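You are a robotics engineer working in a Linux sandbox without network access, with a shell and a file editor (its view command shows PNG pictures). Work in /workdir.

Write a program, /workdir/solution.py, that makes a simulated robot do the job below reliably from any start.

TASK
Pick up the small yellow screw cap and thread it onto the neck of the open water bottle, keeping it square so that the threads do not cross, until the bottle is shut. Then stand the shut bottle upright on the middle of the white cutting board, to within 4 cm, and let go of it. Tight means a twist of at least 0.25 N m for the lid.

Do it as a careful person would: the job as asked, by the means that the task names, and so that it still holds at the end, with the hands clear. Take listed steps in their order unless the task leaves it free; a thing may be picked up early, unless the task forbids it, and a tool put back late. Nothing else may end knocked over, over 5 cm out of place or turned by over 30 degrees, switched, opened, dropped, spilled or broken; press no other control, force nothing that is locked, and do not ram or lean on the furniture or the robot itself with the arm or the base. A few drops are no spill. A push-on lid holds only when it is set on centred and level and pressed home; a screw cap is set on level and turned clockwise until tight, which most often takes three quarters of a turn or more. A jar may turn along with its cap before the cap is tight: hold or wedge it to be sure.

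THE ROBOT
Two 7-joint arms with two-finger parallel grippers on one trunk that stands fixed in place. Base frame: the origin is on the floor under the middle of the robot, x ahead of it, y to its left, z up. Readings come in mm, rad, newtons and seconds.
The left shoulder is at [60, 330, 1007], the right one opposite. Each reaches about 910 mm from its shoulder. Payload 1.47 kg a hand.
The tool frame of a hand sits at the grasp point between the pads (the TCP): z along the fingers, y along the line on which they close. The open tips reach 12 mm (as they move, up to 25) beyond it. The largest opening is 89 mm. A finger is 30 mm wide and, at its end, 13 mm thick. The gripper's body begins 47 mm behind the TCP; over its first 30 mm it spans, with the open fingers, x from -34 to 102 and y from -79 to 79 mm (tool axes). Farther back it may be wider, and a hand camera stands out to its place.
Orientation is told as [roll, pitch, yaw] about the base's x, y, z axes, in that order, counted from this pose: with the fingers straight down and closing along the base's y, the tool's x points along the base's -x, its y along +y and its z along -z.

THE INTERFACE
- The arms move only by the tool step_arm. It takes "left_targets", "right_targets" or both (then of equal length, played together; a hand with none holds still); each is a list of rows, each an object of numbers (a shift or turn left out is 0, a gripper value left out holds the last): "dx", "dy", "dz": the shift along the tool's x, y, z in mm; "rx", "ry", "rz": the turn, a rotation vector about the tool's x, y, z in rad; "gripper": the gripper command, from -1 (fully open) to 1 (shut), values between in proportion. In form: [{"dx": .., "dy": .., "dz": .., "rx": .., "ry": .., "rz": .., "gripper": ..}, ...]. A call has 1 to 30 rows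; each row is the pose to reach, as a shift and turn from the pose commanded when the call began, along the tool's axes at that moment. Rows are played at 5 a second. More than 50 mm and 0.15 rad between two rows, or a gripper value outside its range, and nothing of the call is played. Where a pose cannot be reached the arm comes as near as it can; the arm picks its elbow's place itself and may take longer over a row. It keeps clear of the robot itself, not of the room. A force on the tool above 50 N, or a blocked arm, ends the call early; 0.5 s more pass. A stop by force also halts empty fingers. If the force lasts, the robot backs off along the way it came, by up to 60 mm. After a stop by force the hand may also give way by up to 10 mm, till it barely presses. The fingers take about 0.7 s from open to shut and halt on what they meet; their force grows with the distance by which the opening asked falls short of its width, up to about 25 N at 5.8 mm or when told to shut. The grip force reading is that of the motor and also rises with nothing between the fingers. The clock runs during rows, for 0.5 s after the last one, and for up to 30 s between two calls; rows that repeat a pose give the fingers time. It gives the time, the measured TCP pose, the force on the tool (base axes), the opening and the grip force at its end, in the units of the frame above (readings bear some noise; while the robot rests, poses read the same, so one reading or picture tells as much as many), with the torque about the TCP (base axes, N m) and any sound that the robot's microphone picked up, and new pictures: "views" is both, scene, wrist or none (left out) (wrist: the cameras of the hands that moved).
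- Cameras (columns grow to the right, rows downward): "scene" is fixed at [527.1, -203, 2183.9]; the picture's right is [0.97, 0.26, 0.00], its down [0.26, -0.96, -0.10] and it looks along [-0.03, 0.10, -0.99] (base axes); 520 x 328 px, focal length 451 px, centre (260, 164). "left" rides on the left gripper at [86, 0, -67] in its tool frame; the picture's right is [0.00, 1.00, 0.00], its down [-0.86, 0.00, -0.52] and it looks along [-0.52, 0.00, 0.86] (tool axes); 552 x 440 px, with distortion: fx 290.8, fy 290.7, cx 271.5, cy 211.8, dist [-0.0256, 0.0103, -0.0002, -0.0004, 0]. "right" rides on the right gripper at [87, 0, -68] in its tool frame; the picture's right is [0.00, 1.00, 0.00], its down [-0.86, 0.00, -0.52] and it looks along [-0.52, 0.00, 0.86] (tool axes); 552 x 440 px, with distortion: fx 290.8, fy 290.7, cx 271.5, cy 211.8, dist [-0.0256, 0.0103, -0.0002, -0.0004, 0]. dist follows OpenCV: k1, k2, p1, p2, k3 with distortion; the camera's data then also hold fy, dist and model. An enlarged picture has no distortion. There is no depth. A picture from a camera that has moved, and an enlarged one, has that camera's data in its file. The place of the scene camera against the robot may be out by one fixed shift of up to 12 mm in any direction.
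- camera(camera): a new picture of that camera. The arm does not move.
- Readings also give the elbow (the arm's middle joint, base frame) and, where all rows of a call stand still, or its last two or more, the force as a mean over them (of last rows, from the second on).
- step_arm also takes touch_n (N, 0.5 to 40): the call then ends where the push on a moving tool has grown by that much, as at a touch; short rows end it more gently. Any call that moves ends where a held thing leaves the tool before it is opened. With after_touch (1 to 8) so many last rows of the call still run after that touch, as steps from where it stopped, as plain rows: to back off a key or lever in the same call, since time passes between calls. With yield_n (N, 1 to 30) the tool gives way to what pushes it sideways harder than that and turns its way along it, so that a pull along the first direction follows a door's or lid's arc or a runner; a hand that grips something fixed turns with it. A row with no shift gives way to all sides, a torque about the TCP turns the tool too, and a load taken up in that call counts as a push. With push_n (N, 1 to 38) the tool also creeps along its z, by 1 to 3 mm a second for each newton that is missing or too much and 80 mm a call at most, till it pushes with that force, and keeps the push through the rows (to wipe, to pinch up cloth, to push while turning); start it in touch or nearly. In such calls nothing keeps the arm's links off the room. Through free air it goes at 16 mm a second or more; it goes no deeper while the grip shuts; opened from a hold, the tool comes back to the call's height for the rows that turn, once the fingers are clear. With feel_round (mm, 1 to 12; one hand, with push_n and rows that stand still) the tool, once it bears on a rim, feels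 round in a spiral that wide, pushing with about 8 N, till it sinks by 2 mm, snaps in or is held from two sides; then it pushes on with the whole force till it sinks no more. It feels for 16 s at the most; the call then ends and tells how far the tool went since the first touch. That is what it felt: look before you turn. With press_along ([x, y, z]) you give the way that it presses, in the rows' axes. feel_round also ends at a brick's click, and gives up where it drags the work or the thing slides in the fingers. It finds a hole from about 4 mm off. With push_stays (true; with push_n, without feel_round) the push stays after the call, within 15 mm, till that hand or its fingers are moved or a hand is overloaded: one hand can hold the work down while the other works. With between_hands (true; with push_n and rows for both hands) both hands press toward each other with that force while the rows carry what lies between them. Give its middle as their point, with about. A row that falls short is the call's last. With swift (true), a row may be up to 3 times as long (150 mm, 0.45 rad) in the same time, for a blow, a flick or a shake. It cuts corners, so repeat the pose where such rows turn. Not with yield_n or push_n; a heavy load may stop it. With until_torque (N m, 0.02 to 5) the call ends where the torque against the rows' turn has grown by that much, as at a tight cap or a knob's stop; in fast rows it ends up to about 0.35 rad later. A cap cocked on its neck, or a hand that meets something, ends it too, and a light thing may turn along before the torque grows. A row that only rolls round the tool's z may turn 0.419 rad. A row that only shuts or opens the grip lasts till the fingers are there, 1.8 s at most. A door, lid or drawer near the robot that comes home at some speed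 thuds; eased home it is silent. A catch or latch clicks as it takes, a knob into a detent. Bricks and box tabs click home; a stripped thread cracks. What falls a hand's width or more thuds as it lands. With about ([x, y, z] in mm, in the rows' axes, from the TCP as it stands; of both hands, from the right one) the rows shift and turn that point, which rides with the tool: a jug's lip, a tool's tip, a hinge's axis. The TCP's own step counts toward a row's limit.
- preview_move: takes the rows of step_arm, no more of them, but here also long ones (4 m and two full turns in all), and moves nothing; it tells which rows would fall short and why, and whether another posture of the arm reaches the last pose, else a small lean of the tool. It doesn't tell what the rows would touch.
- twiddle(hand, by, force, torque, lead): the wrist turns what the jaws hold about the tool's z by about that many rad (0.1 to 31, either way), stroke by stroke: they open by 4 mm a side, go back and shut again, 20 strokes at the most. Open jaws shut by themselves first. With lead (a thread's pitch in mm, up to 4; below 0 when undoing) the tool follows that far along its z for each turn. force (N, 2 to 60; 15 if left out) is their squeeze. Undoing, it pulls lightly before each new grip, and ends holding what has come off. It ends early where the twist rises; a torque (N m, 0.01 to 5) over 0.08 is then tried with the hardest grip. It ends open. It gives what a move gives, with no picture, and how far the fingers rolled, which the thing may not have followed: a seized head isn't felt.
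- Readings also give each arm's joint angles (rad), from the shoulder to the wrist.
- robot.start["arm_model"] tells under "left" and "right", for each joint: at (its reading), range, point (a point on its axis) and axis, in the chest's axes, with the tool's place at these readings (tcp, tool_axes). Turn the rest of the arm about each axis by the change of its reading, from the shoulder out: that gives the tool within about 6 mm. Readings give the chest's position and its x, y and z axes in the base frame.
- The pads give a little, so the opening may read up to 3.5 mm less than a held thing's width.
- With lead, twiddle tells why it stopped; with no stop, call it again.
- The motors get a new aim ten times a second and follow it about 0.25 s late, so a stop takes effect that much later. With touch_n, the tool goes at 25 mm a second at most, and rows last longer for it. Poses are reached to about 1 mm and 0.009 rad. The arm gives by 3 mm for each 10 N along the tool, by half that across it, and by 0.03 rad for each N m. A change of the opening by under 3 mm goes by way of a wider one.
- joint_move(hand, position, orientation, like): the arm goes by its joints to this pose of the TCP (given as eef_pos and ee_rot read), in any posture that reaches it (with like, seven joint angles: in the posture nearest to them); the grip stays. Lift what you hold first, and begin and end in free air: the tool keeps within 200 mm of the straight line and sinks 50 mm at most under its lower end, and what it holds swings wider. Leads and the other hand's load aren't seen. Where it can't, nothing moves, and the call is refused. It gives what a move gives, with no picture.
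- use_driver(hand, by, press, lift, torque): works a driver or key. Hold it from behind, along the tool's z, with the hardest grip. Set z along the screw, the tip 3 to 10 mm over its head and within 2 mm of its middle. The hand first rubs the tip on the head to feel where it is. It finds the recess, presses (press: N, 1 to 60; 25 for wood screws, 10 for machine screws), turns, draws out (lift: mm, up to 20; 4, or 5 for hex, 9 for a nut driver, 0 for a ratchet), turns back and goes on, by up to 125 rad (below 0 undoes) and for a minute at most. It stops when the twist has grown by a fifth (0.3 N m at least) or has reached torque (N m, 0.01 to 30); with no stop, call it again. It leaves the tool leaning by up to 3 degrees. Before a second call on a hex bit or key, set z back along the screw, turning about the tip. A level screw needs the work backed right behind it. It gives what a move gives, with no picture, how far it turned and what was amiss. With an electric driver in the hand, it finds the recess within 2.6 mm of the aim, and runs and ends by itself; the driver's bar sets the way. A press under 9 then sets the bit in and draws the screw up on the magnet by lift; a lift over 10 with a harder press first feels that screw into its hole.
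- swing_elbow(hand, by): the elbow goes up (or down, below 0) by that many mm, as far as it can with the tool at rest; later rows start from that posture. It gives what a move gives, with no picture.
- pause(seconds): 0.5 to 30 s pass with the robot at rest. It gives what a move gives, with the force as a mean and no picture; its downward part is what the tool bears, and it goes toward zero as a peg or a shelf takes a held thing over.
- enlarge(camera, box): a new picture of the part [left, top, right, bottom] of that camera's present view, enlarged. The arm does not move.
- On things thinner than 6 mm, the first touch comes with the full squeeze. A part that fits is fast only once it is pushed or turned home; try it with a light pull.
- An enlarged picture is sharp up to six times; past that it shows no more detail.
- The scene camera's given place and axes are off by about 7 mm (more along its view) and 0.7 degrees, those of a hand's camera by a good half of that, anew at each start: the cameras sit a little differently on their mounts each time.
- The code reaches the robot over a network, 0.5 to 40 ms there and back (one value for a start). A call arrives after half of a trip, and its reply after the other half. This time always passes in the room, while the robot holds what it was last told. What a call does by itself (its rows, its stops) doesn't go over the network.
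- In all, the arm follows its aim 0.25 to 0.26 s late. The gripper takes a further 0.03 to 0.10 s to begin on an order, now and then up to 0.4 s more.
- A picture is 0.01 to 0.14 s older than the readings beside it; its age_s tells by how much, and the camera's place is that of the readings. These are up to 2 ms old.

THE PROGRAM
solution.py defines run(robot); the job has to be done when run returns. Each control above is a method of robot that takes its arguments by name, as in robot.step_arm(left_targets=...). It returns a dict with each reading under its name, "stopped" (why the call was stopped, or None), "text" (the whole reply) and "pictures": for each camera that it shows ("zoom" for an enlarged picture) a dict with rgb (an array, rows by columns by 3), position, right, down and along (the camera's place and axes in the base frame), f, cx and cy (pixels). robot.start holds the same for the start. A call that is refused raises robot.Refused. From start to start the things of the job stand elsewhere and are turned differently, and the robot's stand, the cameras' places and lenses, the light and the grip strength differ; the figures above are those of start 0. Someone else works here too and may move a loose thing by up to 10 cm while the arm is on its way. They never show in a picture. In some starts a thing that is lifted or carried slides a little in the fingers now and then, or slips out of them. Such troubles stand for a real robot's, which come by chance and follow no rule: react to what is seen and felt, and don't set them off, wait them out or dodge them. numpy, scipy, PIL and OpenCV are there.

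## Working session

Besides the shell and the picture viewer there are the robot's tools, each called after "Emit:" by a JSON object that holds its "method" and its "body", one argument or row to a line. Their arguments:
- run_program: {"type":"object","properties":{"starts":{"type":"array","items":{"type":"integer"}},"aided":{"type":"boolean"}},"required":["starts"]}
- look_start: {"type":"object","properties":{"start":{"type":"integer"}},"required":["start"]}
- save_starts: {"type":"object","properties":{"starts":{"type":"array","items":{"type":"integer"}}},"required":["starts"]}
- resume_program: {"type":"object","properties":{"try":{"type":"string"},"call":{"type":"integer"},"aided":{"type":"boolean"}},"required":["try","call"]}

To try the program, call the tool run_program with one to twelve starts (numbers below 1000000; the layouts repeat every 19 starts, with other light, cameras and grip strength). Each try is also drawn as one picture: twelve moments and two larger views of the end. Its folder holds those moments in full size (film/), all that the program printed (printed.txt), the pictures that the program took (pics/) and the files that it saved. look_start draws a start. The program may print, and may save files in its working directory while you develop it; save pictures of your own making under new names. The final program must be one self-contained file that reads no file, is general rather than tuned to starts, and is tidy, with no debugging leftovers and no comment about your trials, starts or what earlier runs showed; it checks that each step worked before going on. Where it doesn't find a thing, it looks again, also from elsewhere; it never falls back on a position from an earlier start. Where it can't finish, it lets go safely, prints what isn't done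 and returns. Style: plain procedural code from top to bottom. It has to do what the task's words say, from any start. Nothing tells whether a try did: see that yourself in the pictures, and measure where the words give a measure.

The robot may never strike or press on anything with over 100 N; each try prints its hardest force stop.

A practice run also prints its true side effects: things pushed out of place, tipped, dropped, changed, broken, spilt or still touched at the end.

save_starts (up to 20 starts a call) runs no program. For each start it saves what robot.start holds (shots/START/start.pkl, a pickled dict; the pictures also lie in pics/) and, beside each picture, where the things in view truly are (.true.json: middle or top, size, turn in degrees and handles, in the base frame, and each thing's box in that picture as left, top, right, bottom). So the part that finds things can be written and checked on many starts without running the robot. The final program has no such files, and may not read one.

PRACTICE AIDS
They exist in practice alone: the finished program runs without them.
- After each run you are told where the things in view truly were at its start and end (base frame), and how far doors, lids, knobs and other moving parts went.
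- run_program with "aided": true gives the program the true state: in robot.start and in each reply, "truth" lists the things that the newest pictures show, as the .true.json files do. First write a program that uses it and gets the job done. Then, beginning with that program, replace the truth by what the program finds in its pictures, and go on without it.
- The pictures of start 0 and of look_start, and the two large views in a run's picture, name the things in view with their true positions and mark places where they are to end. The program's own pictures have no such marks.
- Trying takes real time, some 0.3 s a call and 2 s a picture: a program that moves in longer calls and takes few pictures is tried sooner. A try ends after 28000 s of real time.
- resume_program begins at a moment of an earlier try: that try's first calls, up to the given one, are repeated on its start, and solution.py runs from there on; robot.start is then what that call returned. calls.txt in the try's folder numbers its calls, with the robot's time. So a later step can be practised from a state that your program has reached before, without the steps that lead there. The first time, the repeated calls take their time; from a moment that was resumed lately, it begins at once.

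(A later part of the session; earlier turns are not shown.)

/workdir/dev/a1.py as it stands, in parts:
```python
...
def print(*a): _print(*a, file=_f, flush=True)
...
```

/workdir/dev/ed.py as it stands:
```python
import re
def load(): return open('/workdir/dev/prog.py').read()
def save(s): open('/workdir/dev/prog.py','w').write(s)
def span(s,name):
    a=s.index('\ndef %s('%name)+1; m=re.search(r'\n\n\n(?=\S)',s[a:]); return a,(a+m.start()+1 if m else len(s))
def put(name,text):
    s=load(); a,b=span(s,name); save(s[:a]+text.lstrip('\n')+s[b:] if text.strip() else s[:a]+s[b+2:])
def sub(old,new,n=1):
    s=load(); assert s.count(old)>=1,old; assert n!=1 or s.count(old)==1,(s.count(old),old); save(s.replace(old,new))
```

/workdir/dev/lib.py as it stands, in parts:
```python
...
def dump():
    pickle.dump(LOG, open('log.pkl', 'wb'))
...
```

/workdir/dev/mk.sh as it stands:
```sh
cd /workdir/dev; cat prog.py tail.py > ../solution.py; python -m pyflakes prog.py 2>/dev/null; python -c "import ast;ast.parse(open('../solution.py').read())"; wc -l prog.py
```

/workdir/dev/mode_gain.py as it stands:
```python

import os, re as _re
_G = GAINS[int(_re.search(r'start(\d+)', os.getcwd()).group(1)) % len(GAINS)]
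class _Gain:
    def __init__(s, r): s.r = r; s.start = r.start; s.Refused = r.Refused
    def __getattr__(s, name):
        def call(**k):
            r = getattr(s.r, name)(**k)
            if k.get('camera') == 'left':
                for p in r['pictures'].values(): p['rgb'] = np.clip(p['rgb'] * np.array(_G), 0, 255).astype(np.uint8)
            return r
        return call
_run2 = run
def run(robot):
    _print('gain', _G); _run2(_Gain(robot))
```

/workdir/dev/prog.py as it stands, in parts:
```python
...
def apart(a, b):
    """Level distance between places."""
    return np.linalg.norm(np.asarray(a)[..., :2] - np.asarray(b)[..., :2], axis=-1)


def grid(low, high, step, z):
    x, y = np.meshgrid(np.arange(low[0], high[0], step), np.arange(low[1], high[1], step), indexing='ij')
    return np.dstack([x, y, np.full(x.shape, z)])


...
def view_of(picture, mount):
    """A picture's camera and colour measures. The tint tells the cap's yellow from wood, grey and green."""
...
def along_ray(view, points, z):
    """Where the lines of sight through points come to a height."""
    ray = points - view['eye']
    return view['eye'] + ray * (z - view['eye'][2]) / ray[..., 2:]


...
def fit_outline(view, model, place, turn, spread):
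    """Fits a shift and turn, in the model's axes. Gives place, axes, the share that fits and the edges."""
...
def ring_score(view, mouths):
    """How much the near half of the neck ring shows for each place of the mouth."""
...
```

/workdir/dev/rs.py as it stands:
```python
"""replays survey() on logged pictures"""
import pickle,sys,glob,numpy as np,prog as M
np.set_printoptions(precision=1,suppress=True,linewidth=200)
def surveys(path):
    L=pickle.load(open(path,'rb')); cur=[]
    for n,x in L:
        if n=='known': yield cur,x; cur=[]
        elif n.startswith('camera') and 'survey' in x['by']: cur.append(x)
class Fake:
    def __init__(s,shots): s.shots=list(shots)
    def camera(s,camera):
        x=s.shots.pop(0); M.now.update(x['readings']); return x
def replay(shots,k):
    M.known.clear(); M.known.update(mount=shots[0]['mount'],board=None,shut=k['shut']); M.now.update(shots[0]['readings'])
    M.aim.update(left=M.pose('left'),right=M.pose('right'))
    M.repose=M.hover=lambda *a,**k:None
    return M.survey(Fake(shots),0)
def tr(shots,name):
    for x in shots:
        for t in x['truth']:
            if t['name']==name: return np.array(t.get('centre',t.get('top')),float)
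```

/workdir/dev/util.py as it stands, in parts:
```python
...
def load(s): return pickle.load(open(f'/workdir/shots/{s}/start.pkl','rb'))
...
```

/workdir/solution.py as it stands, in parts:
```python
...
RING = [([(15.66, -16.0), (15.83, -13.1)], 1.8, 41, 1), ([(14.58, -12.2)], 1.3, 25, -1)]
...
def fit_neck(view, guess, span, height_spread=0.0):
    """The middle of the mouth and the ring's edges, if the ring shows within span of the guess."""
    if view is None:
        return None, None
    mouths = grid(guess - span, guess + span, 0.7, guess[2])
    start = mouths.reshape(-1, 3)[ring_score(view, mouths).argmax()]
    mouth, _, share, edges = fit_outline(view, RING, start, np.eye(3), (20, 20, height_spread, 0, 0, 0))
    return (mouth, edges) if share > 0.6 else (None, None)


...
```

```bash
cd /workdir/dev; cat > z3.py <<'EOF'
from rs import *
import warnings; warnings.simplefilter('ignore')
from multiprocessing import Pool
def one(p):
    L=pickle.load(open(p,'rb')); out=[]
    for n,x in L:
        if not n.startswith('enlarge'): continue
        by=next((b for b in ('grasp_bottle','line_up','calibrate','cap_rise','examine_cap') if b in x['by']),None)
        if by is None: continue
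        if by=='examine_cap' and len(out)>12: continue
        pic=x['pictures']['zoom']; v=M.view_of(pic,x['mount']); h,w=v['bright'].shape
        ray=v['axes']@np.r_[(np.array([w/2,h/2])-v['middle'])/v['f'],1]
        guess=x['mouth'] if by in('grasp_bottle','line_up','cap_rise') else M.along_ray(v,v['eye']+ray,943. if by=='calibrate' else 754.)+[0,0,12]
        b=next((np.array(t.get('centre',t.get('top')),float) for t in x['truth'] if t['name']=='water bottle'),None)
        lid=next((np.array(t.get('centre',t.get('top')),float) for t in x['truth'] if t['name']=='lid'),None)
        mouths=M.grid(guess-20,guess+20,0.7,guess[2]); sc=M.ring_score(v,mouths); start=mouths.reshape(-1,3)[sc.argmax()]
        m,_,share,_=M.fit_outline(v,M.RING,start,np.eye(3),(20,20,8*(by=='calibrate'),0,0,0))
        capped=b is not None and lid is not None and M.apart(b,lid)<8 and 945<lid[2]<962
        kind='capped' if capped else 'true' if b is not None and by!='examine_cap' and M.apart(b,m)<(8 if by=='calibrate' else 2.5) else 'false'
        out.append((kind,p.split('/')[2][:3] in('040','041'),share,sc.max(),p.split('/')[2],n,by))
        if len(out)>60: break
    return out
if __name__=='__main__':
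    P=[p for p in sorted(glob.glob('../runs/*/log.pkl')) if int(p.split('/')[2][:3]) in (31,32,33,36,41)]
    with Pool(2) as pool: R=sum(pool.map(one,P),[])
    pickle.dump(R,open('z3.pkl','wb')); np.set_printoptions(precision=2)
    for key in sorted({r[:2] for r in R}):
        A=np.array([r[2:4] for r in R if r[:2]==key]); print(key,len(A),'share',np.percentile(A[:,0],[0,5,50,95,100]),'score',np.percentile(A[:,1],[0,5,50,95,100]))
    print([(r[0],round(r[2],2),round(r[3],2),*r[4:]) for r in R if r[0]!='true' and r[2]>0.33 and r[3]>0.12][:30])
    print(np.array([r[2:4] for r in R if r[0]=='true' and r[2]<=0.6]).T)
EOF
time python z3.py
```

```text
('capped', False) 72 share [0.14 0.21 0.3  0.48 0.71] score [0.08 0.09 0.11 0.12 0.13]
('capped', True) 10 share [0.23 0.27 0.36 0.4  0.42] score [0.09 0.09 0.11 0.13 0.13]
('false', False) 32 share [0.03 0.1  0.45 1.   1.  ] score [0.   0.02 0.22 0.25 0.25]
('false', True) 7 share [0.12 0.13 0.47 0.55 0.55] score [0.04 0.04 0.25 0.25 0.25]
('true', False) 459 share [0.24 0.88 1.   1.   1.  ] score [0.03 0.19 0.23 0.25 0.25]
('true', True) 129 share [0.36 0.44 0.76 0.98 1.  ] score [0.14 0.15 0.21 0.25 0.25]
[('false', np.float64(0.44), np.float32(0.25), '031_start144', 'enlarge34', 'examine_cap'), ('capped', np.float64(0.33), np.float32(0.12), '031_start144', 'enlarge67', 'cap_rise'), ('false', np.float64(0.42), np.float32(0.2), '031_start147', 'enlarge36', 'examine_cap'), ('false', np.float64(0.44), np.float32(0.25), '032_start144', 'enlarge34', 'examine_cap'), ('false', np.float64(0.47), np.float32(0.23), '032_start145', 'enlarge36', 'examine_cap'), ('false', np.float64(0.44), np.float32(0.22), '032_start146', 'enlarge34', 'examine_cap'), ('false', np.float64(0.44), np.float32(0.21), '032_start147', 'enlarge36', 'examine_cap'),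 ('false', np.float64(0.45), np.float32(0.24), '032_start148', 'enlarge34', 'examine_cap'), ('false', np.float64(0.45), np.float32(0.24), '032_start149', 'enlarge34', 'examine_cap'), ('false', np.float64(0.45), np.float32(0.24), '033_start150', 'enlarge36', 'examine_cap'), ('capped', np.float64(0.39), np.float32(0.12), '033_start150', 'enlarge69', 'cap_rise'), ('false', np.float64(0.47), np.float32(0.25), '033_start151', 'enlarge34', 'examine_cap'), ('capped', np.float64(0.33), np.float32(0.12), '033_start151', 'enlarge71', 'cap_rise'), ('false', np.float64(0.45), np.float32(0.25), '033_start152', 'enlarge34', 'examine_cap'), ('false', np.float64(0.47), np.float32(0.22), '033_start153', 'enlarge36', 'examine_cap'), ('false', np.float64(0.41), np.float32(0.13), '033_start154', 'enlarge36', 'examine_cap'), ('false', np.float64(0.42), np.float32(0.25), '033_start155', 'enlarge34', 'examine_cap'), ('false', np.float64(0.45), np.float32(0.25), '033_start156', 'enlarge34', 'examine_cap'), ('false', np.float64(0.45), np.float32(0.23), '033_start157', 'enlarge34', 'examine_cap'), ('false', np.float64(1.0), np.float32(0.23), '033_start158', 'enlarge20', 'calibrate'), ('false', np.float64(0.48), np.float32(0.14), '033_start158', 'enlarge34', 'examine_cap'), ('false', np.float64(1.0), np.float32(0.22), '033_start159', 'enlarge13', 'calibrate'), ('false', np.float64(0.98), np.float32(0.17), '033_start159', 'enlarge15', 'calibrate'), ('false', np.float64(1.0), np.float32(0.21), '033_start159', 'enlarge20', 'calibrate'), ('false', np.float64(0.48), np.float32(0.21), '033_start159', 'enlarge34', 'examine_cap'), ('false', np.float64(0.73), np.float32(0.14), '033_start159', 'enlarge58', 'examine_cap'), ('false', np.float64(0.48), np.float32(0.21), '033_start160', 'enlarge34', 'examine_cap'),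 ('false', np.float64(0.42), np.float32(0.25), '033_start161', 'enlarge34', 'examine_cap'), ('capped', np.float64(0.48), np.float32(0.12), '036_start180', 'enlarge70', 'cap_rise'), ('capped', np.float64(0.33), np.float32(0.13), '036_start187', 'enlarge60', 'cap_rise')]
[[0.24 0.56 0.59 0.44 0.55 0.5  0.55 0.56 0.42 0.45 0.38 0.56 0.58 0.59 0.59 0.5  0.58 0.48 0.36 0.59 0.39 0.45 0.44 0.55 0.48 0.59 0.44 0.56 0.5  0.42 0.59 0.5  0.56 0.55 0.55 0.59 0.56 0.5  0.41]
 [0.03 0.19 0.19 0.19 0.15 0.19 0.15 0.21 0.22 0.23 0.21 0.18 0.23 0.21 0.2  0.16 0.14 0.19 0.15 0.23 0.22 0.22 0.21 0.15 0.22 0.19 0.16 0.21 0.19 0.18 0.16 0.17 0.16 0.16 0.19 0.16 0.15 0.22 0.16]]
real	1m9.049s
user	1m53.639s
sys	0m3.360s
```

```bash
cd /workdir/dev; cat > x.py <<'EOF'
from ed import *
sub("""    start = mouths.reshape(-1, 3)[ring_score(view, mouths).argmax()]
    mouth, _, share, edges = fit_outline(view, RING, start, np.eye(3), (20, 20, height_spread, 0, 0, 0))
    return (mouth, edges) if share > 0.6 else (None, None)
""","""    score = ring_score(view, mouths)
    start = mouths.reshape(-1, 3)[score.argmax()]
    mouth, _, share, edges = fit_outline(view, RING, start, np.eye(3), (20, 20, height_spread, 0, 0, 0))
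    needed = 0.35 if score.max() > 0.16 else 0.6              # glare may blur the edges of a plain ring
    return (mouth, edges) if share > needed else (None, None)
""")
EOF
python x.py; cd ..; sh dev/mk.sh; echo "GAINS=[2.2,1.8,2.2,2.0,2.3,2.1]" >> solution.py; cat dev/mode_gain.py >> solution.py
```

```text
1058 prog.py
```

Emit:
{"method": "run_program", "body": {
  "starts": [150,156,158,159,160,162,163,168],
  "aided": true
}}

```text
start 150: the program ran to its end; ended at 221 s after 93 calls; force stops 0; side effects: none; picture: runs/042_start150/film.png
truly, at the start (base frame, mm): water bottle middle [502.0, 221.0, 848.0], turned 108.0 degrees; board top [705.0, -207.0, 751.0], turned -180.0 degrees
truly, at the end (base frame, mm): water bottle middle [703.0, -209.0, 857.0], turned 85.0 degrees; part-peeled melon middle [734.0, 205.0, 794.0], turned 157.0 degrees; lid middle [703.0, -209.0, 961.0], turned 17.0 degrees; tool rest middle [741.0, 21.0, 761.0], turned -179.0 degrees; data lead plug middle [656.0, 395.0, 745.0], turned -179.0 degrees; power lead plug middle [673.0, 418.0, 745.0], turned 157.0 degrees; red lead middle [635.0, 430.0, 745.0]; lead sleeve middle [595.0, 433.0, 745.0], turned -177.0 degrees
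gain 2.2
The bottle is shut and stands on the middle of the board.

start 156: the program ran to its end; ended at 220 s after 93 calls; force stops 0; side effects: none; picture: runs/042_start156/film.png
truly, at the start (base frame, mm): water bottle middle [466.0, 245.0, 848.0], turned 103.0 degrees; board top [720.0, -169.0, 751.0], turned 180.0 degrees
truly, at the end (base frame, mm): water bottle middle [717.0, -170.0, 857.0], turned 84.0 degrees; board top [720.0, -169.0, 751.0], turned 180.0 degrees; part-peeled melon middle [734.0, 205.0, 794.0], turned 157.0 degrees; lid middle [717.0, -170.0, 961.0], turned 18.0 degrees; tool rest middle [741.0, 21.0, 761.0], turned -179.0 degrees; data lead plug middle [656.0, 395.0, 745.0], turned -179.0 degrees; power lead plug middle [673.0, 418.0, 745.0], turned 157.0 degrees; red lead middle [635.0, 430.0, 745.0]; lead sleeve middle [595.0, 433.0, 745.0], turned -177.0 degrees
gain 2.2
The bottle is shut and stands on the middle of the board.

start 158: the program ran to its end; ended at 228 s after 98 calls; force stops 0; side effects: none; picture: runs/042_start158/film.png
truly, at the start (base frame, mm): water bottle middle [542.0, 179.0, 848.0], turned 8.0 degrees; board top [539.0, -265.0, 751.0], turned -175.0 degrees
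truly, at the end (base frame, mm): water bottle middle [540.0, -251.0, 857.0], turned 15.0 degrees; board top [539.0, -266.0, 751.0], turned -175.0 degrees; lid middle [540.0, -251.0, 961.0], turned 168.0 degrees; part-peeled melon middle [734.0, 155.0, 794.0], turned 157.0 degrees; data lead plug middle [656.0, 345.0, 745.0], turned -179.0 degrees; power lead plug middle [673.0, 368.0, 745.0], turned 157.0 degrees; red lead middle [635.0, 380.0, 745.0]; tool rest middle [741.0, -29.0, 761.0], turned -179.0 degrees; lead sleeve middle [595.0, 383.0, 745.0], turned -177.0 degrees; plastic board middle [539.0, -266.0, 745.0], turned -175.0 degrees
gain 2.2
The bottle is shut and stands on the middle of the board.

start 159: the program ran to its end; ended at 192 s after 83 calls; force stops 0; side effects: none; picture: runs/042_start159/film.png
truly, at the start (base frame, mm): water bottle middle [501.0, 118.0, 848.0], turned -14.0 degrees; board top [701.0, -168.0, 751.0], turned 161.0 degrees
truly, at the end (base frame, mm): water bottle middle [700.0, -157.0, 857.0], turned -35.0 degrees; board top [701.0, -168.0, 751.0], turned 161.0 degrees; part-peeled melon middle [784.0, 255.0, 794.0], turned 157.0 degrees; lid middle [700.0, -157.0, 961.0], turned -23.0 degrees; tool rest middle [791.0, 71.0, 761.0], turned -179.0 degrees; data lead plug middle [706.0, 445.0, 745.0], turned -179.0 degrees
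gain 2.0
The bottle is shut and stands on the middle of the board.

start 160: the program ran to its end; ended at 230 s after 102 calls; force stops 0; side effects: none; picture: runs/042_start160/film.png
truly, at the start (base frame, mm): water bottle middle [576.0, 149.0, 848.0], turned 8.0 degrees; board top [672.0, -171.0, 751.0], turned 166.0 degrees
truly, at the end (base frame, mm): water bottle middle [667.0, -173.0, 857.0], turned 0.0 degrees; board top [672.0, -171.0, 751.0], turned 166.0 degrees; lid middle [667.0, -173.0, 961.0], turned 23.0 degrees; part-peeled melon middle [784.0, 255.0, 794.0], turned 157.0 degrees; tool rest middle [791.0, 72.0, 761.0], turned -179.0 degrees; data lead plug middle [706.0, 445.0, 745.0], turned -179.0 degrees
gain 2.3
The bottle is shut and stands on the middle of the board.

start 162: the program ran to its end; ended at 205 s after 90 calls; force stops 0; side effects: none; picture: runs/042_start162/film.png
truly, at the start (base frame, mm): water bottle middle [501.0, 115.0, 848.0], turned 103.0 degrees; board top [559.0, -225.0, 751.0], turned -170.0 degrees; lid middle [600.0, 150.0, 748.0], turned 180.0 degrees; plastic board middle [559.0, -225.0, 745.0], turned -170.0 degrees
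truly, at the end (base frame, mm): water bottle middle [556.0, -227.0, 857.0], turned 105.0 degrees; board top [559.0, -225.0, 751.0], turned -170.0 degrees; lid middle [556.0, -227.0, 961.0], turned 165.0 degrees; part-peeled melon middle [734.0, 205.0, 794.0], turned 157.0 degrees; tool rest middle [741.0, 21.0, 761.0], turned -179.0 degrees; data lead plug middle [656.0, 395.0, 745.0], turned -179.0 degrees; power lead plug middle [673.0, 418.0, 745.0], turned 157.0 degrees; plastic board middle [559.0, -225.0, 745.0], turned -170.0 degrees; red lead middle [635.0, 430.0, 745.0]; lead sleeve middle [595.0, 433.0, 745.0], turned -177.0 degrees
gain 2.2
The bottle is shut and stands on the middle of the board.

start 163: the program ran to its end; ended at 213 s after 93 calls; force stops 0; side effects: none; picture: runs/042_start163/film.png
truly, at the start (base frame, mm): water bottle middle [481.0, 163.0, 848.0], turned 102.0 degrees; board top [506.0, -214.0, 751.0], turned 2.0 degrees
truly, at the end (base frame, mm): water bottle middle [505.0, -207.0, 857.0], turned 105.0 degrees; board top [506.0, -214.0, 751.0], turned 2.0 degrees; lid middle [505.0, -207.0, 961.0], turned -13.0 degrees; part-peeled melon middle [784.0, 205.0, 794.0], turned 157.0 degrees; tool rest middle [791.0, 22.0, 761.0], turned -179.0 degrees; data lead plug middle [706.0, 395.0, 745.0], turned -179.0 degrees; plastic board middle [506.0, -214.0, 745.0], turned 2.0 degrees; lead sleeve middle [645.0, 433.0, 745.0], turned -177.0 degrees; power lead plug middle [723.0, 418.0, 745.0], turned 157.0 degrees; red lead middle [685.0, 430.0, 745.0]
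gain 1.8
The bottle is shut and stands on the middle of the board.

start 168: the program ran to its end; ended at 223 s after 94 calls; force stops 0; side effects: none; picture: runs/042_start168/film.png
truly, at the start (base frame, mm): water bottle middle [440.0, 260.0, 848.0], turned -64.0 degrees; board top [647.0, -211.0, 751.0], turned 163.0 degrees
truly, at the end (base frame, mm): water bottle middle [640.0, -210.0, 857.0], turned -77.0 degrees; board top [647.0, -211.0, 751.0], turned 163.0 degrees; lid middle [640.0, -210.0, 961.0], turned 152.0 degrees; part-peeled melon middle [734.0, 205.0, 794.0], turned 157.0 degrees; tool rest middle [741.0, 22.0, 761.0], turned -179.0 degrees; data lead plug middle [656.0, 395.0, 745.0], turned -179.0 degrees; power lead plug middle [673.0, 418.0, 745.0], turned 157.0 degrees; red lead middle [635.0, 430.0, 745.0]; lead sleeve middle [595.0, 433.0, 745.0], turned -177.0 degrees
gain 2.2
The bottle is shut and stands on the middle of the board.
```

```bash
cd /workdir; cp dev/prog.py dev/prog_v29.py; cp dev/prog.py solution.py; python -m pyflakes solution.py; awk 'length>120' solution.py; grep -n -i -E "truth|open\(|pickle|debug|todo|start [0-9]|tried|trial|print\(" solution.py; python - <<'EOF'
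import ast,re
s=open('/workdir/solution.py').read(); t=ast.parse(s)
names=[n.name for n in t.body if isinstance(n,(ast.FunctionDef,ast.ClassDef))]+[x.id for n in t.body if isinstance(n,ast.Assign) for tg in n.targets for x in ast.walk(tg) if isinstance(x,ast.Name)]
print('unused:',[n for n in names if len(re.findall(r'\b%s\b'%n,s))<2])
EOF
grep -n "#" solution.py | grep -v -- "-----" | cut -c1-140
```

```text
799:            merit -= 250 * sum(abs(yaw - tried) < 0.7 and pitch == lean for tried, lean in missed)
1055:        print('Not done:', 'standing the bottle on the board' if known['shut'] else
1058:        print('The bottle is shut and stands on the middle of the board.')
unused: []
19:WRIST_BACK = 330.0                            # from the TCP to the wrist
20:WRIST_REACH = (210.0, 730.0)                  # from the shoulder to the wrist
21:POSTURE_DOWN = [0.6, 0.0, 0.0, 1.8, 0.0, 1.6, -2.5]       # joint angles with the fingers down, at yaw 0
22:POSTURE_LEVEL = [0.3, 0.6, -0.4, 2.0, 1.8, 1.6, -2.7]     # and of the right arm with the fingers level
23:PARKING = np.array([400.0, 400.0, 1150.0])    # of the left hand, clear of the right arm
24:YAW_RANGE = (0.35, 5.1)                       # of the left hand with the fingers down
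30:WORKPLACE = (540.0, 40.0)                     # far from the table's edge and within reach of both hands
32:BOTTLE_GRIP = 95.0                            # height of the grip over the bottle's foot
33:TRAVEL = TABLE + BOTTLE_HEIGHT + 52.0         # the left hand passes over the bottle at this height
35:CAP_DEPTH = 20.0                              # from the TCP to the middle of the held cap
36:CAP_APPROACH = 90.0                           # the last of the way to the cap runs along the fingers
37:CAP_HOME = -2.3                               # a cap that has run home has its middle lower than this, from the mouth
39:CLOSING_TORQUE = 0.4                          # N m: well over tight, well under the twist at which the pads slip
40:NECK_YAWS = (2.6, 3.3, 1.9)                   # of the left hand as it sets the cap on
41:LEAN = np.radians(-25)                        # pitch of a grip from which the hand can tip the cap
43:# Shapes as (radius, height): the bottle and its yellow neck ring from the mouth, the cap from its middle.
46:# Outlines as (shape, half the arc that is seen, number of points, 1 if yellow lies inside or else -1).
51:    'mount': np.zeros(6),       # shift and turn of the left camera from its given pose
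52:    'lens': None,               # the left camera in the tool frame
53:    'ground': None,             # height of the ground at each cell of TABLE_GRID
54:    'room': None,               # radius of the bare, even ground round each cell
55:    'obstacles': None,          # points of the things that stand on the mat
56:    'board': None,              # middle of the board's top
58:    'bottle guesses': (),       # places at which the mouth may be
60:    'missed grips': (),         # place, yaw and pitch of the grips that did not get the cap
61:    'mouth': None,              # middle of the bottle's mouth
62:    'moved': False,             # whether the bottle has been taken toward the workplace
66:now = {}      # the latest readings
67:aim = {}      # the commanded pose of each hand
68:known = {}    # what has been found so far
245:    if not -0.6 < now['left_joint angles'][0] < 1.9:          # the arm has wound itself up at the shoulder
271:    red = np.maximum(red, (red > 250) * np.minimum(green / 0.72, 2 * green - blue))     # red burns out first
417:    needed = 0.35 if score.max() > 0.16 else 0.6              # glare may blur the edges of a plain ring
433:    gleam = bright > (np.median(bright) + 255) / 2            # may bleach a part of the cap
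614:    board_seen = not holds_bottle() and spot_board(views)     # the right arm would hide a part of it
738:            set_fingers(robot, 'right', 76)       # lets it settle upright
822:    if narrow <= 28:                              # it lies on its side: look at one of its ends
997:        if holds_cap():                           # it would not go on: take both things afresh
1005:        if rise is None or rise > 3:              # it lies askew on the neck, or else on the table
python3.13: No module named pyflakes
```

Emit:
{"method": "run_program", "body": {
  "starts": [400,401,402,403,404,405,406,407,408,409,410,411]
}}

```text
start 400: the program ran to its end; ended at 230 s after 99 calls; force stops 0; side effects: none; picture: runs/043_start400/film.png
truly, at the start (base frame, mm): water bottle middle [365.0, 97.0, 846.0], turned 60.0 degrees; board top [674.0, -243.0, 751.0], turned 0.0 degrees
truly, at the end (base frame, mm): water bottle middle [668.0, -245.0, 857.0], turned 37.0 degrees; lid middle [668.0, -245.0, 961.0], turned 145.0 degrees; part-peeled melon middle [734.0, 205.0, 794.0], turned 157.0 degrees; tool rest middle [741.0, 21.0, 761.0], turned -179.0 degrees; data lead plug middle [656.0, 395.0, 745.0], turned -179.0 degrees; power lead plug middle [673.0, 418.0, 745.0], turned 157.0 degrees; red lead middle [635.0, 430.0, 745.0]; lead sleeve middle [595.0, 433.0, 745.0], turned -177.0 degrees
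The bottle is shut and stands on the middle of the board.

start 401: the program ran to its end; ended at 238 s after 95 calls; force stops 0; side effects: none; picture: runs/043_start401/film.png
truly, at the start (base frame, mm): water bottle middle [468.0, 145.0, 848.0], turned -97.0 degrees; board top [734.0, -250.0, 751.0], turned 165.0 degrees
truly, at the end (base frame, mm): water bottle middle [728.0, -249.0, 857.0], turned -129.0 degrees; board top [734.0, -250.0, 751.0], turned 165.0 degrees; part-peeled melon middle [684.0, 155.0, 794.0], turned 157.0 degrees; lid middle [728.0, -249.0, 961.0], turned -10.0 degrees; data lead plug middle [606.0, 345.0, 745.0], turned -179.0 degrees; tool rest middle [691.0, -28.0, 761.0], turned -179.0 degrees; power lead plug middle [623.0, 368.0, 745.0], turned 157.0 degrees; red lead middle [585.0, 380.0, 745.0]; lead sleeve middle [545.0, 383.0, 745.0], turned -177.0 degrees
The bottle is shut and stands on the middle of the board.

start 402: the program ran to its end; ended at 240 s after 92 calls; force stops 0; side effects: none; picture: runs/043_start402/film.png
truly, at the start (base frame, mm): water bottle middle [446.0, -193.0, 846.0], turned -164.0 degrees; board top [630.0, -250.0, 752.0], turned -90.0 degrees; lid middle [600.0, 100.0, 748.0], turned 180.0 degrees
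truly, at the end (base frame, mm): water bottle middle [624.0, -256.0, 858.0], turned -174.0 degrees; board top [630.0, -250.0, 752.0], turned -90.0 degrees; lid middle [624.0, -257.0, 962.0], turned 156.0 degrees; part-peeled melon middle [734.0, 155.0, 794.0], turned 157.0 degrees; data lead plug middle [656.0, 345.0, 745.0], turned -179.0 degrees; power lead plug middle [673.0, 368.0, 745.0], turned 157.0 degrees; red lead middle [635.0, 380.0, 745.0]; lead sleeve middle [595.0, 383.0, 745.0], turned -177.0 degrees; tool rest middle [741.0, -29.0, 761.0], turned -179.0 degrees; plastic board middle [630.0, -250.0, 746.0], turned -90.0 degrees
The bottle is shut and stands on the middle of the board.

start 403: the program ran to its end; ended at 217 s after 92 calls; force stops 0; side effects: none; picture: runs/043_start403/film.png
truly, at the start (base frame, mm): water bottle middle [466.0, 245.0, 848.0], turned 103.0 degrees; board top [720.0, -169.0, 751.0], turned 180.0 degrees
truly, at the end (base frame, mm): water bottle middle [713.0, -165.0, 857.0], turned 84.0 degrees; board top [720.0, -169.0, 751.0], turned 180.0 degrees; part-peeled melon middle [734.0, 205.0, 794.0], turned 157.0 degrees; lid middle [713.0, -165.0, 961.0], turned 19.0 degrees; tool rest middle [741.0, 21.0, 761.0], turned -179.0 degrees; data lead plug middle [656.0, 395.0, 745.0], turned -179.0 degrees; power lead plug middle [673.0, 418.0, 745.0], turned 157.0 degrees; red lead middle [635.0, 430.0, 745.0]; lead sleeve middle [595.0, 433.0, 745.0], turned -177.0 degrees
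The bottle is shut and stands on the middle of the board.

start 404: the program ran to its end; ended at 224 s after 96 calls; force stops 0; side effects: none; picture: runs/043_start404/film.png
truly, at the start (base frame, mm): water bottle middle [498.0, 76.0, 848.0], turned 150.0 degrees; board top [689.0, -255.0, 751.0], turned -179.0 degrees; lid middle [600.0, 100.0, 748.0], turned 180.0 degrees
truly, at the end (base frame, mm): water bottle middle [684.0, -255.0, 857.0], turned 132.0 degrees; lid middle [684.0, -255.0, 961.0], turned 22.0 degrees; part-peeled melon middle [734.0, 155.0, 794.0], turned 157.0 degrees; data lead plug middle [656.0, 345.0, 745.0], turned -179.0 degrees; power lead plug middle [673.0, 368.0, 745.0], turned 157.0 degrees; red lead middle [635.0, 380.0, 745.0]; lead sleeve middle [595.0, 383.0, 745.0], turned -177.0 degrees; tool rest middle [741.0, -29.0, 761.0], turned -179.0 degrees
The bottle is shut and stands on the middle of the board.

start 405: the program ran to its end; ended at 211 s after 91 calls; force stops 0; side effects: none; picture: runs/043_start405/film.png
truly, at the start (base frame, mm): water bottle middle [542.0, 179.0, 848.0], turned 8.0 degrees; board top [539.0, -265.0, 751.0], turned -175.0 degrees; plastic board middle [539.0, -265.0, 745.0], turned -175.0 degrees
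truly, at the end (base frame, mm): water bottle middle [537.0, -253.0, 857.0], turned 10.0 degrees; board top [539.0, -265.0, 751.0], turned -175.0 degrees; lid middle [537.0, -253.0, 961.0], turned 161.0 degrees; part-peeled melon middle [734.0, 155.0, 794.0], turned 157.0 degrees; data lead plug middle [656.0, 345.0, 745.0], turned -179.0 degrees; power lead plug middle [673.0, 368.0, 745.0], turned 157.0 degrees; red lead middle [635.0, 380.0, 745.0]; tool rest middle [741.0, -29.0, 761.0], turned -179.0 degrees; lead sleeve middle [595.0, 383.0, 745.0], turned -177.0 degrees; plastic board middle [539.0, -265.0, 745.0], turned -175.0 degrees
The bottle is shut and stands on the middle of the board.

start 406: the program ran to its end; ended at 192 s after 83 calls; force stops 0; side effects: none; picture: runs/043_start406/film.png
truly, at the start (base frame, mm): water bottle middle [501.0, 118.0, 848.0], turned -14.0 degrees; board top [701.0, -168.0, 751.0], turned 161.0 degrees
truly, at the end (base frame, mm): water bottle middle [701.0, -157.0, 857.0], turned -34.0 degrees; board top [701.0, -168.0, 751.0], turned 161.0 degrees; part-peeled melon middle [784.0, 255.0, 794.0], turned 157.0 degrees; lid middle [701.0, -157.0, 961.0], turned 12.0 degrees; tool rest middle [791.0, 72.0, 761.0], turned -179.0 degrees; data lead plug middle [706.0, 445.0, 745.0], turned -179.0 degrees
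The bottle is shut and stands on the middle of the board.

start 407: the program ran to its end; ended at 390 s after 164 calls; force stops 0; side effects: none; picture: runs/043_start407/film.png
truly, at the start (base frame, mm): water bottle middle [576.0, 149.0, 848.0], turned 8.0 degrees; board top [672.0, -171.0, 751.0], turned 166.0 degrees
truly, at the end (base frame, mm): water bottle middle [671.0, -167.0, 857.0], turned -1.0 degrees; board top [672.0, -171.0, 751.0], turned 166.0 degrees; lid middle [671.0, -167.0, 961.0], turned 128.0 degrees; part-peeled melon middle [784.0, 255.0, 794.0], turned 157.0 degrees; tool rest middle [791.0, 71.0, 761.0], turned -179.0 degrees; data lead plug middle [706.0, 445.0, 745.0], turned -179.0 degrees
The bottle is shut and stands on the middle of the board.

start 408: the program ran to its end; ended at 218 s after 94 calls; force stops 0; side effects: none; picture: runs/043_start408/film.png
truly, at the start (base frame, mm): water bottle middle [426.0, -59.0, 846.0], turned -15.0 degrees; board top [630.0, -200.0, 752.0], turned -90.0 degrees; lid middle [600.0, 150.0, 748.0], turned 180.0 degrees; plastic board middle [630.0, -200.0, 746.0], turned -90.0 degrees
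truly, at the end (base frame, mm): water bottle middle [626.0, -188.0, 858.0], turned -25.0 degrees; board top [630.0, -200.0, 752.0], turned -90.0 degrees; lid middle [626.0, -188.0, 962.0], turned 26.0 degrees; part-peeled melon middle [734.0, 205.0, 794.0], turned 157.0 degrees; tool rest middle [741.0, 21.0, 761.0], turned -179.0 degrees; data lead plug middle [656.0, 395.0, 745.0], turned -179.0 degrees; power lead plug middle [673.0, 418.0, 745.0], turned 157.0 degrees; red lead middle [635.0, 430.0, 745.0]; lead sleeve middle [595.0, 433.0, 745.0], turned -177.0 degrees
The bottle is shut and stands on the middle of the board.

start 409: the program ran to its end; ended at 212 s after 93 calls; force stops 0; side effects: none; picture: runs/043_start409/film.png
truly, at the start (base frame, mm): water bottle middle [501.0, 115.0, 848.0], turned 103.0 degrees; board top [559.0, -225.0, 751.0], turned -170.0 degrees
truly, at the end (base frame, mm): water bottle middle [557.0, -217.0, 857.0], turned 104.0 degrees; board top [559.0, -225.0, 751.0], turned -170.0 degrees; lid middle [557.0, -217.0, 961.0], turned 35.0 degrees; part-peeled melon middle [734.0, 205.0, 794.0], turned 157.0 degrees; tool rest middle [741.0, 21.0, 761.0], turned -179.0 degrees; data lead plug middle [656.0, 395.0, 745.0], turned -179.0 degrees; power lead plug middle [673.0, 418.0, 745.0], turned 157.0 degrees; plastic board middle [559.0, -225.0, 745.0], turned -170.0 degrees; red lead middle [635.0, 430.0, 745.0]; lead sleeve middle [595.0, 433.0, 745.0], turned -177.0 degrees
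The bottle is shut and stands on the middle of the board.

start 410: the program ran to its end; ended at 224 s after 98 calls; force stops 0; side effects: none; picture: runs/043_start410/film.png
truly, at the start (base frame, mm): water bottle middle [481.0, 163.0, 848.0], turned 102.0 degrees; board top [506.0, -214.0, 751.0], turned 2.0 degrees
truly, at the end (base frame, mm): water bottle middle [504.0, -207.0, 857.0], turned 104.0 degrees; board top [506.0, -214.0, 751.0], turned 2.0 degrees; lid middle [504.0, -207.0, 961.0], turned 37.0 degrees; part-peeled melon middle [784.0, 205.0, 794.0], turned 157.0 degrees; tool rest middle [791.0, 22.0, 761.0], turned -179.0 degrees; data lead plug middle [706.0, 395.0, 745.0], turned -179.0 degrees; plastic board middle [506.0, -214.0, 745.0], turned 2.0 degrees; lead sleeve middle [645.0, 433.0, 745.0], turned -177.0 degrees; power lead plug middle [723.0, 418.0, 745.0], turned 157.0 degrees; red lead middle [685.0, 430.0, 745.0]
The bottle is shut and stands on the middle of the board.

start 411: the program ran to its end; ended at 223 s after 95 calls; force stops 0; side effects: none; picture: runs/043_start411/film.png
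truly, at the start (base frame, mm): water bottle middle [509.0, 244.0, 848.0], turned -72.0 degrees; board top [630.0, -200.0, 752.0], turned -90.0 degrees; plastic board middle [630.0, -200.0, 746.0], turned -90.0 degrees
truly, at the end (base frame, mm): water bottle middle [629.0, -199.0, 858.0], turned -86.0 degrees; board top [630.0, -200.0, 752.0], turned -90.0 degrees; lid middle [629.0, -200.0, 962.0], turned 33.0 degrees; part-peeled melon middle [734.0, 205.0, 794.0], turned 157.0 degrees; tool rest middle [741.0, 21.0, 761.0], turned -179.0 degrees; data lead plug middle [656.0, 395.0, 745.0], turned -179.0 degrees; power lead plug middle [673.0, 418.0, 745.0], turned 157.0 degrees; red lead middle [635.0, 430.0, 745.0]; lead sleeve middle [595.0, 433.0, 745.0], turned -177.0 degrees
The bottle is shut and stands on the middle of the board.
```

```bash
cd /workdir/runs; head -c 600 043_start407/calls.txt; echo; echo ...; sed -n 25,125p 043_start407/calls.txt | cut -c1-210; for d in 043_*; do echo $d $(grep -c twiddle $d/calls.txt) $(grep -i -c -E "sound|thud|crack" $d/calls.txt); done
```

```text
1 2.4 s step_arm
2 3.6 s joint_move
3 3.6 s camera
4 5.8 s joint_move
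5 8.2 s step_arm
6 8.2 s camera
7 10.6 s step_arm
8 10.6 s camera
9 13.9 s step_arm
10 17.2 s step_arm
11 17.2 s camera
12 23.9 s step_arm
13 23.9 s enlarge
14 26.7 s step_arm
15 26.7 s enlarge
16 31.1 s step_arm
17 35.4 s step_arm
18 35.4 s enlarge
19 40.0 s step_arm
20 40.0 s enlarge
21 41.2 s step_arm
22 44.8 s step_arm
23 46.3 s step_arm
24 46.3 s enlarge
25 51.5 s step_arm
26 51.5 s enlarge
27 55.2 s step_arm
28 55.2 s enlarge
29 57.8 s step_arm
30 57.8 s enlarge
31 60.9 s step_arm
32 62.6 s step_arm
33 66.3 s step_arm

...
25 51.5 s step_arm
26 51.5 s enlarge
27 55.2 s step_arm
28 55.2 s enlarge
29 57.8 s step_arm
30 57.8 s enlarge
31 60.9 s step_arm
32 62.6 s step_arm
33 66.3 s step_arm
34 66.3 s enlarge
35 70.7 s step_arm
36 73.0 s step_arm
37 75.4 s step_arm
38 77.1 s step_arm
39 78.7 s step_arm
40 80.2 s step_arm
41 84.5 s step_arm
42 88.2 s step_arm
43 89.5 s step_arm
44 91.0 s step_arm
45 91.9 s step_arm
46 93.4 s step_arm
47 98.1 s step_arm
48 102.0 s step_arm
49 102.9 s step_arm
50 109.5 s step_arm
51 112.3 s step_arm
52 112.3 s enlarge
53 114.9 s step_arm
54 116.6 s step_arm
55 118.9 s step_arm
56 119.7 s step_arm
57 123.0 s joint_move
58 126.1 s step_arm
59 129.2 s step_arm
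60 129.2 s enlarge
61 130.8 s step_arm
62 130.8 s enlarge
63 135.2 s step_arm
64 139.5 s step_arm
65 139.5 s enlarge
66 144.3 s step_arm
67 149.0 s step_arm
68 149.0 s camera
69 151.5 s step_arm
70 151.5 s camera
71 154.8 s step_arm
72 158.2 s step_arm
73 158.2 s camera
74 164.3 s step_arm
75 167.6 s step_arm
76 167.6 s enlarge
77 169.7 s step_arm
78 171.2 s step_arm
79 177.9 s step_arm
80 180.8 s step_arm
81 180.8 s enlarge
82 183.4 s step_arm
83 185.1 s step_arm
84 186.4 s step_arm
85 188.3 s step_arm
86 192.7 s step_arm
87 195.4 s step_arm
88 202.0 s step_arm
89 204.4 s step_arm
90 205.9 s step_arm
91 208.8 s step_arm
92 211.5 s step_arm
93 216.5 s step_arm
94 216.5 s enlarge
95 218.2 s step_arm
96 218.2 s enlarge
97 221.4 s step_arm
98 224.6 s step_arm
99 226.1 s step_arm
100 232.8 s step_arm
101 235.7 s step_arm
102 235.7 s enlarge
103 238.3 s step_arm
104 240.0 s step_arm
105 241.5 s step_arm
106 243.4 s step_arm
107 245.0 s step_arm
108 247.7 s step_arm
109 249.5 s step_arm
110 251.2 s step_arm
111 252.4 s step_arm
112 255.1 s step_arm
113 260.0 s step_arm
114 260.0 s enlarge
115 266.8 s step_arm
116 271.3 s step_arm
117 272.2 s step_arm
118 278.8 s step_arm
119 281.7 s step_arm
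120 281.7 s enlarge
121 284.2 s step_arm
122 285.9 s step_arm
123 288.2 s step_arm
124 292.8 s step_arm
125 292.8 s enlarge
043_start400 1 0
043_start401 1 0
043_start402 1 0
043_start403 1 0
043_start404 1 0
043_start405 1 0
043_start406 1 0
043_start407 1 0
043_start408 1 0
043_start409 1 0
043_start410 1 0
043_start411 1 0
```

View /workdir/runs/043_start407/film.png

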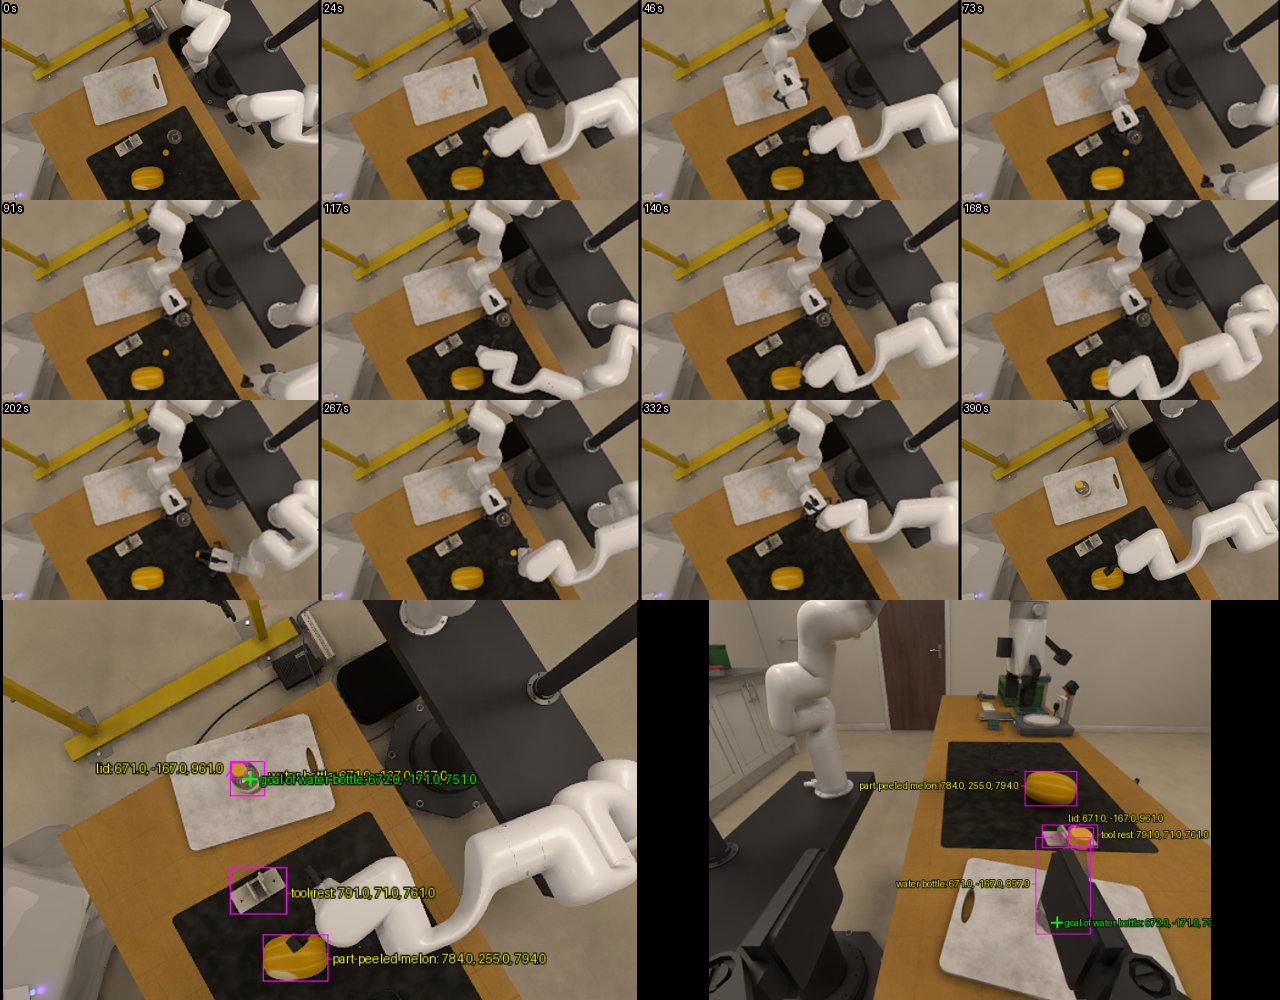

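```bash
cd /workdir/runs/043_start407; ls pics | grep -v json | tr '\n' ' '; python - <<'EOF'
import glob
from PIL import Image, ImageDraw
F=[f for f in sorted(glob.glob('pics/*zoom*.png'))][8:26]
W=Image.new('RGB',(6*250,3*250))
for i,f in enumerate(F):
    im=Image.open(f).convert('RGB').resize((250,250)); ImageDraw.Draw(im).text((4,4),f[5:],fill=(0,255,255)); W.paste(im,(i%6*250,i//6*250))
W.save('/workdir/dev/z407.png')
EOF
```

```text
000_left.png 000_right.png 000_scene.png 003_right.png 007_left.png 009_left.png 013_left.png 016_zoom.png 018_zoom.png 022_zoom.png 025_zoom.png 030_zoom.png 033_zoom.png 035_zoom.png 038_zoom.png 043_zoom.png 067_zoom.png 077_zoom.png 080_zoom.png 084_zoom.png 088_left.png 090_left.png 094_left.png 098_zoom.png 104_zoom.png 120_zoom.png 122_zoom.png 129_zoom.png 142_zoom.png 150_zoom.png 155_zoom.png 157_zoom.png 159_zoom.png 166_zoom.png 172_zoom.png 187_right.png 190_right.png 193_left.png 195_left.png 198_left.png 
```

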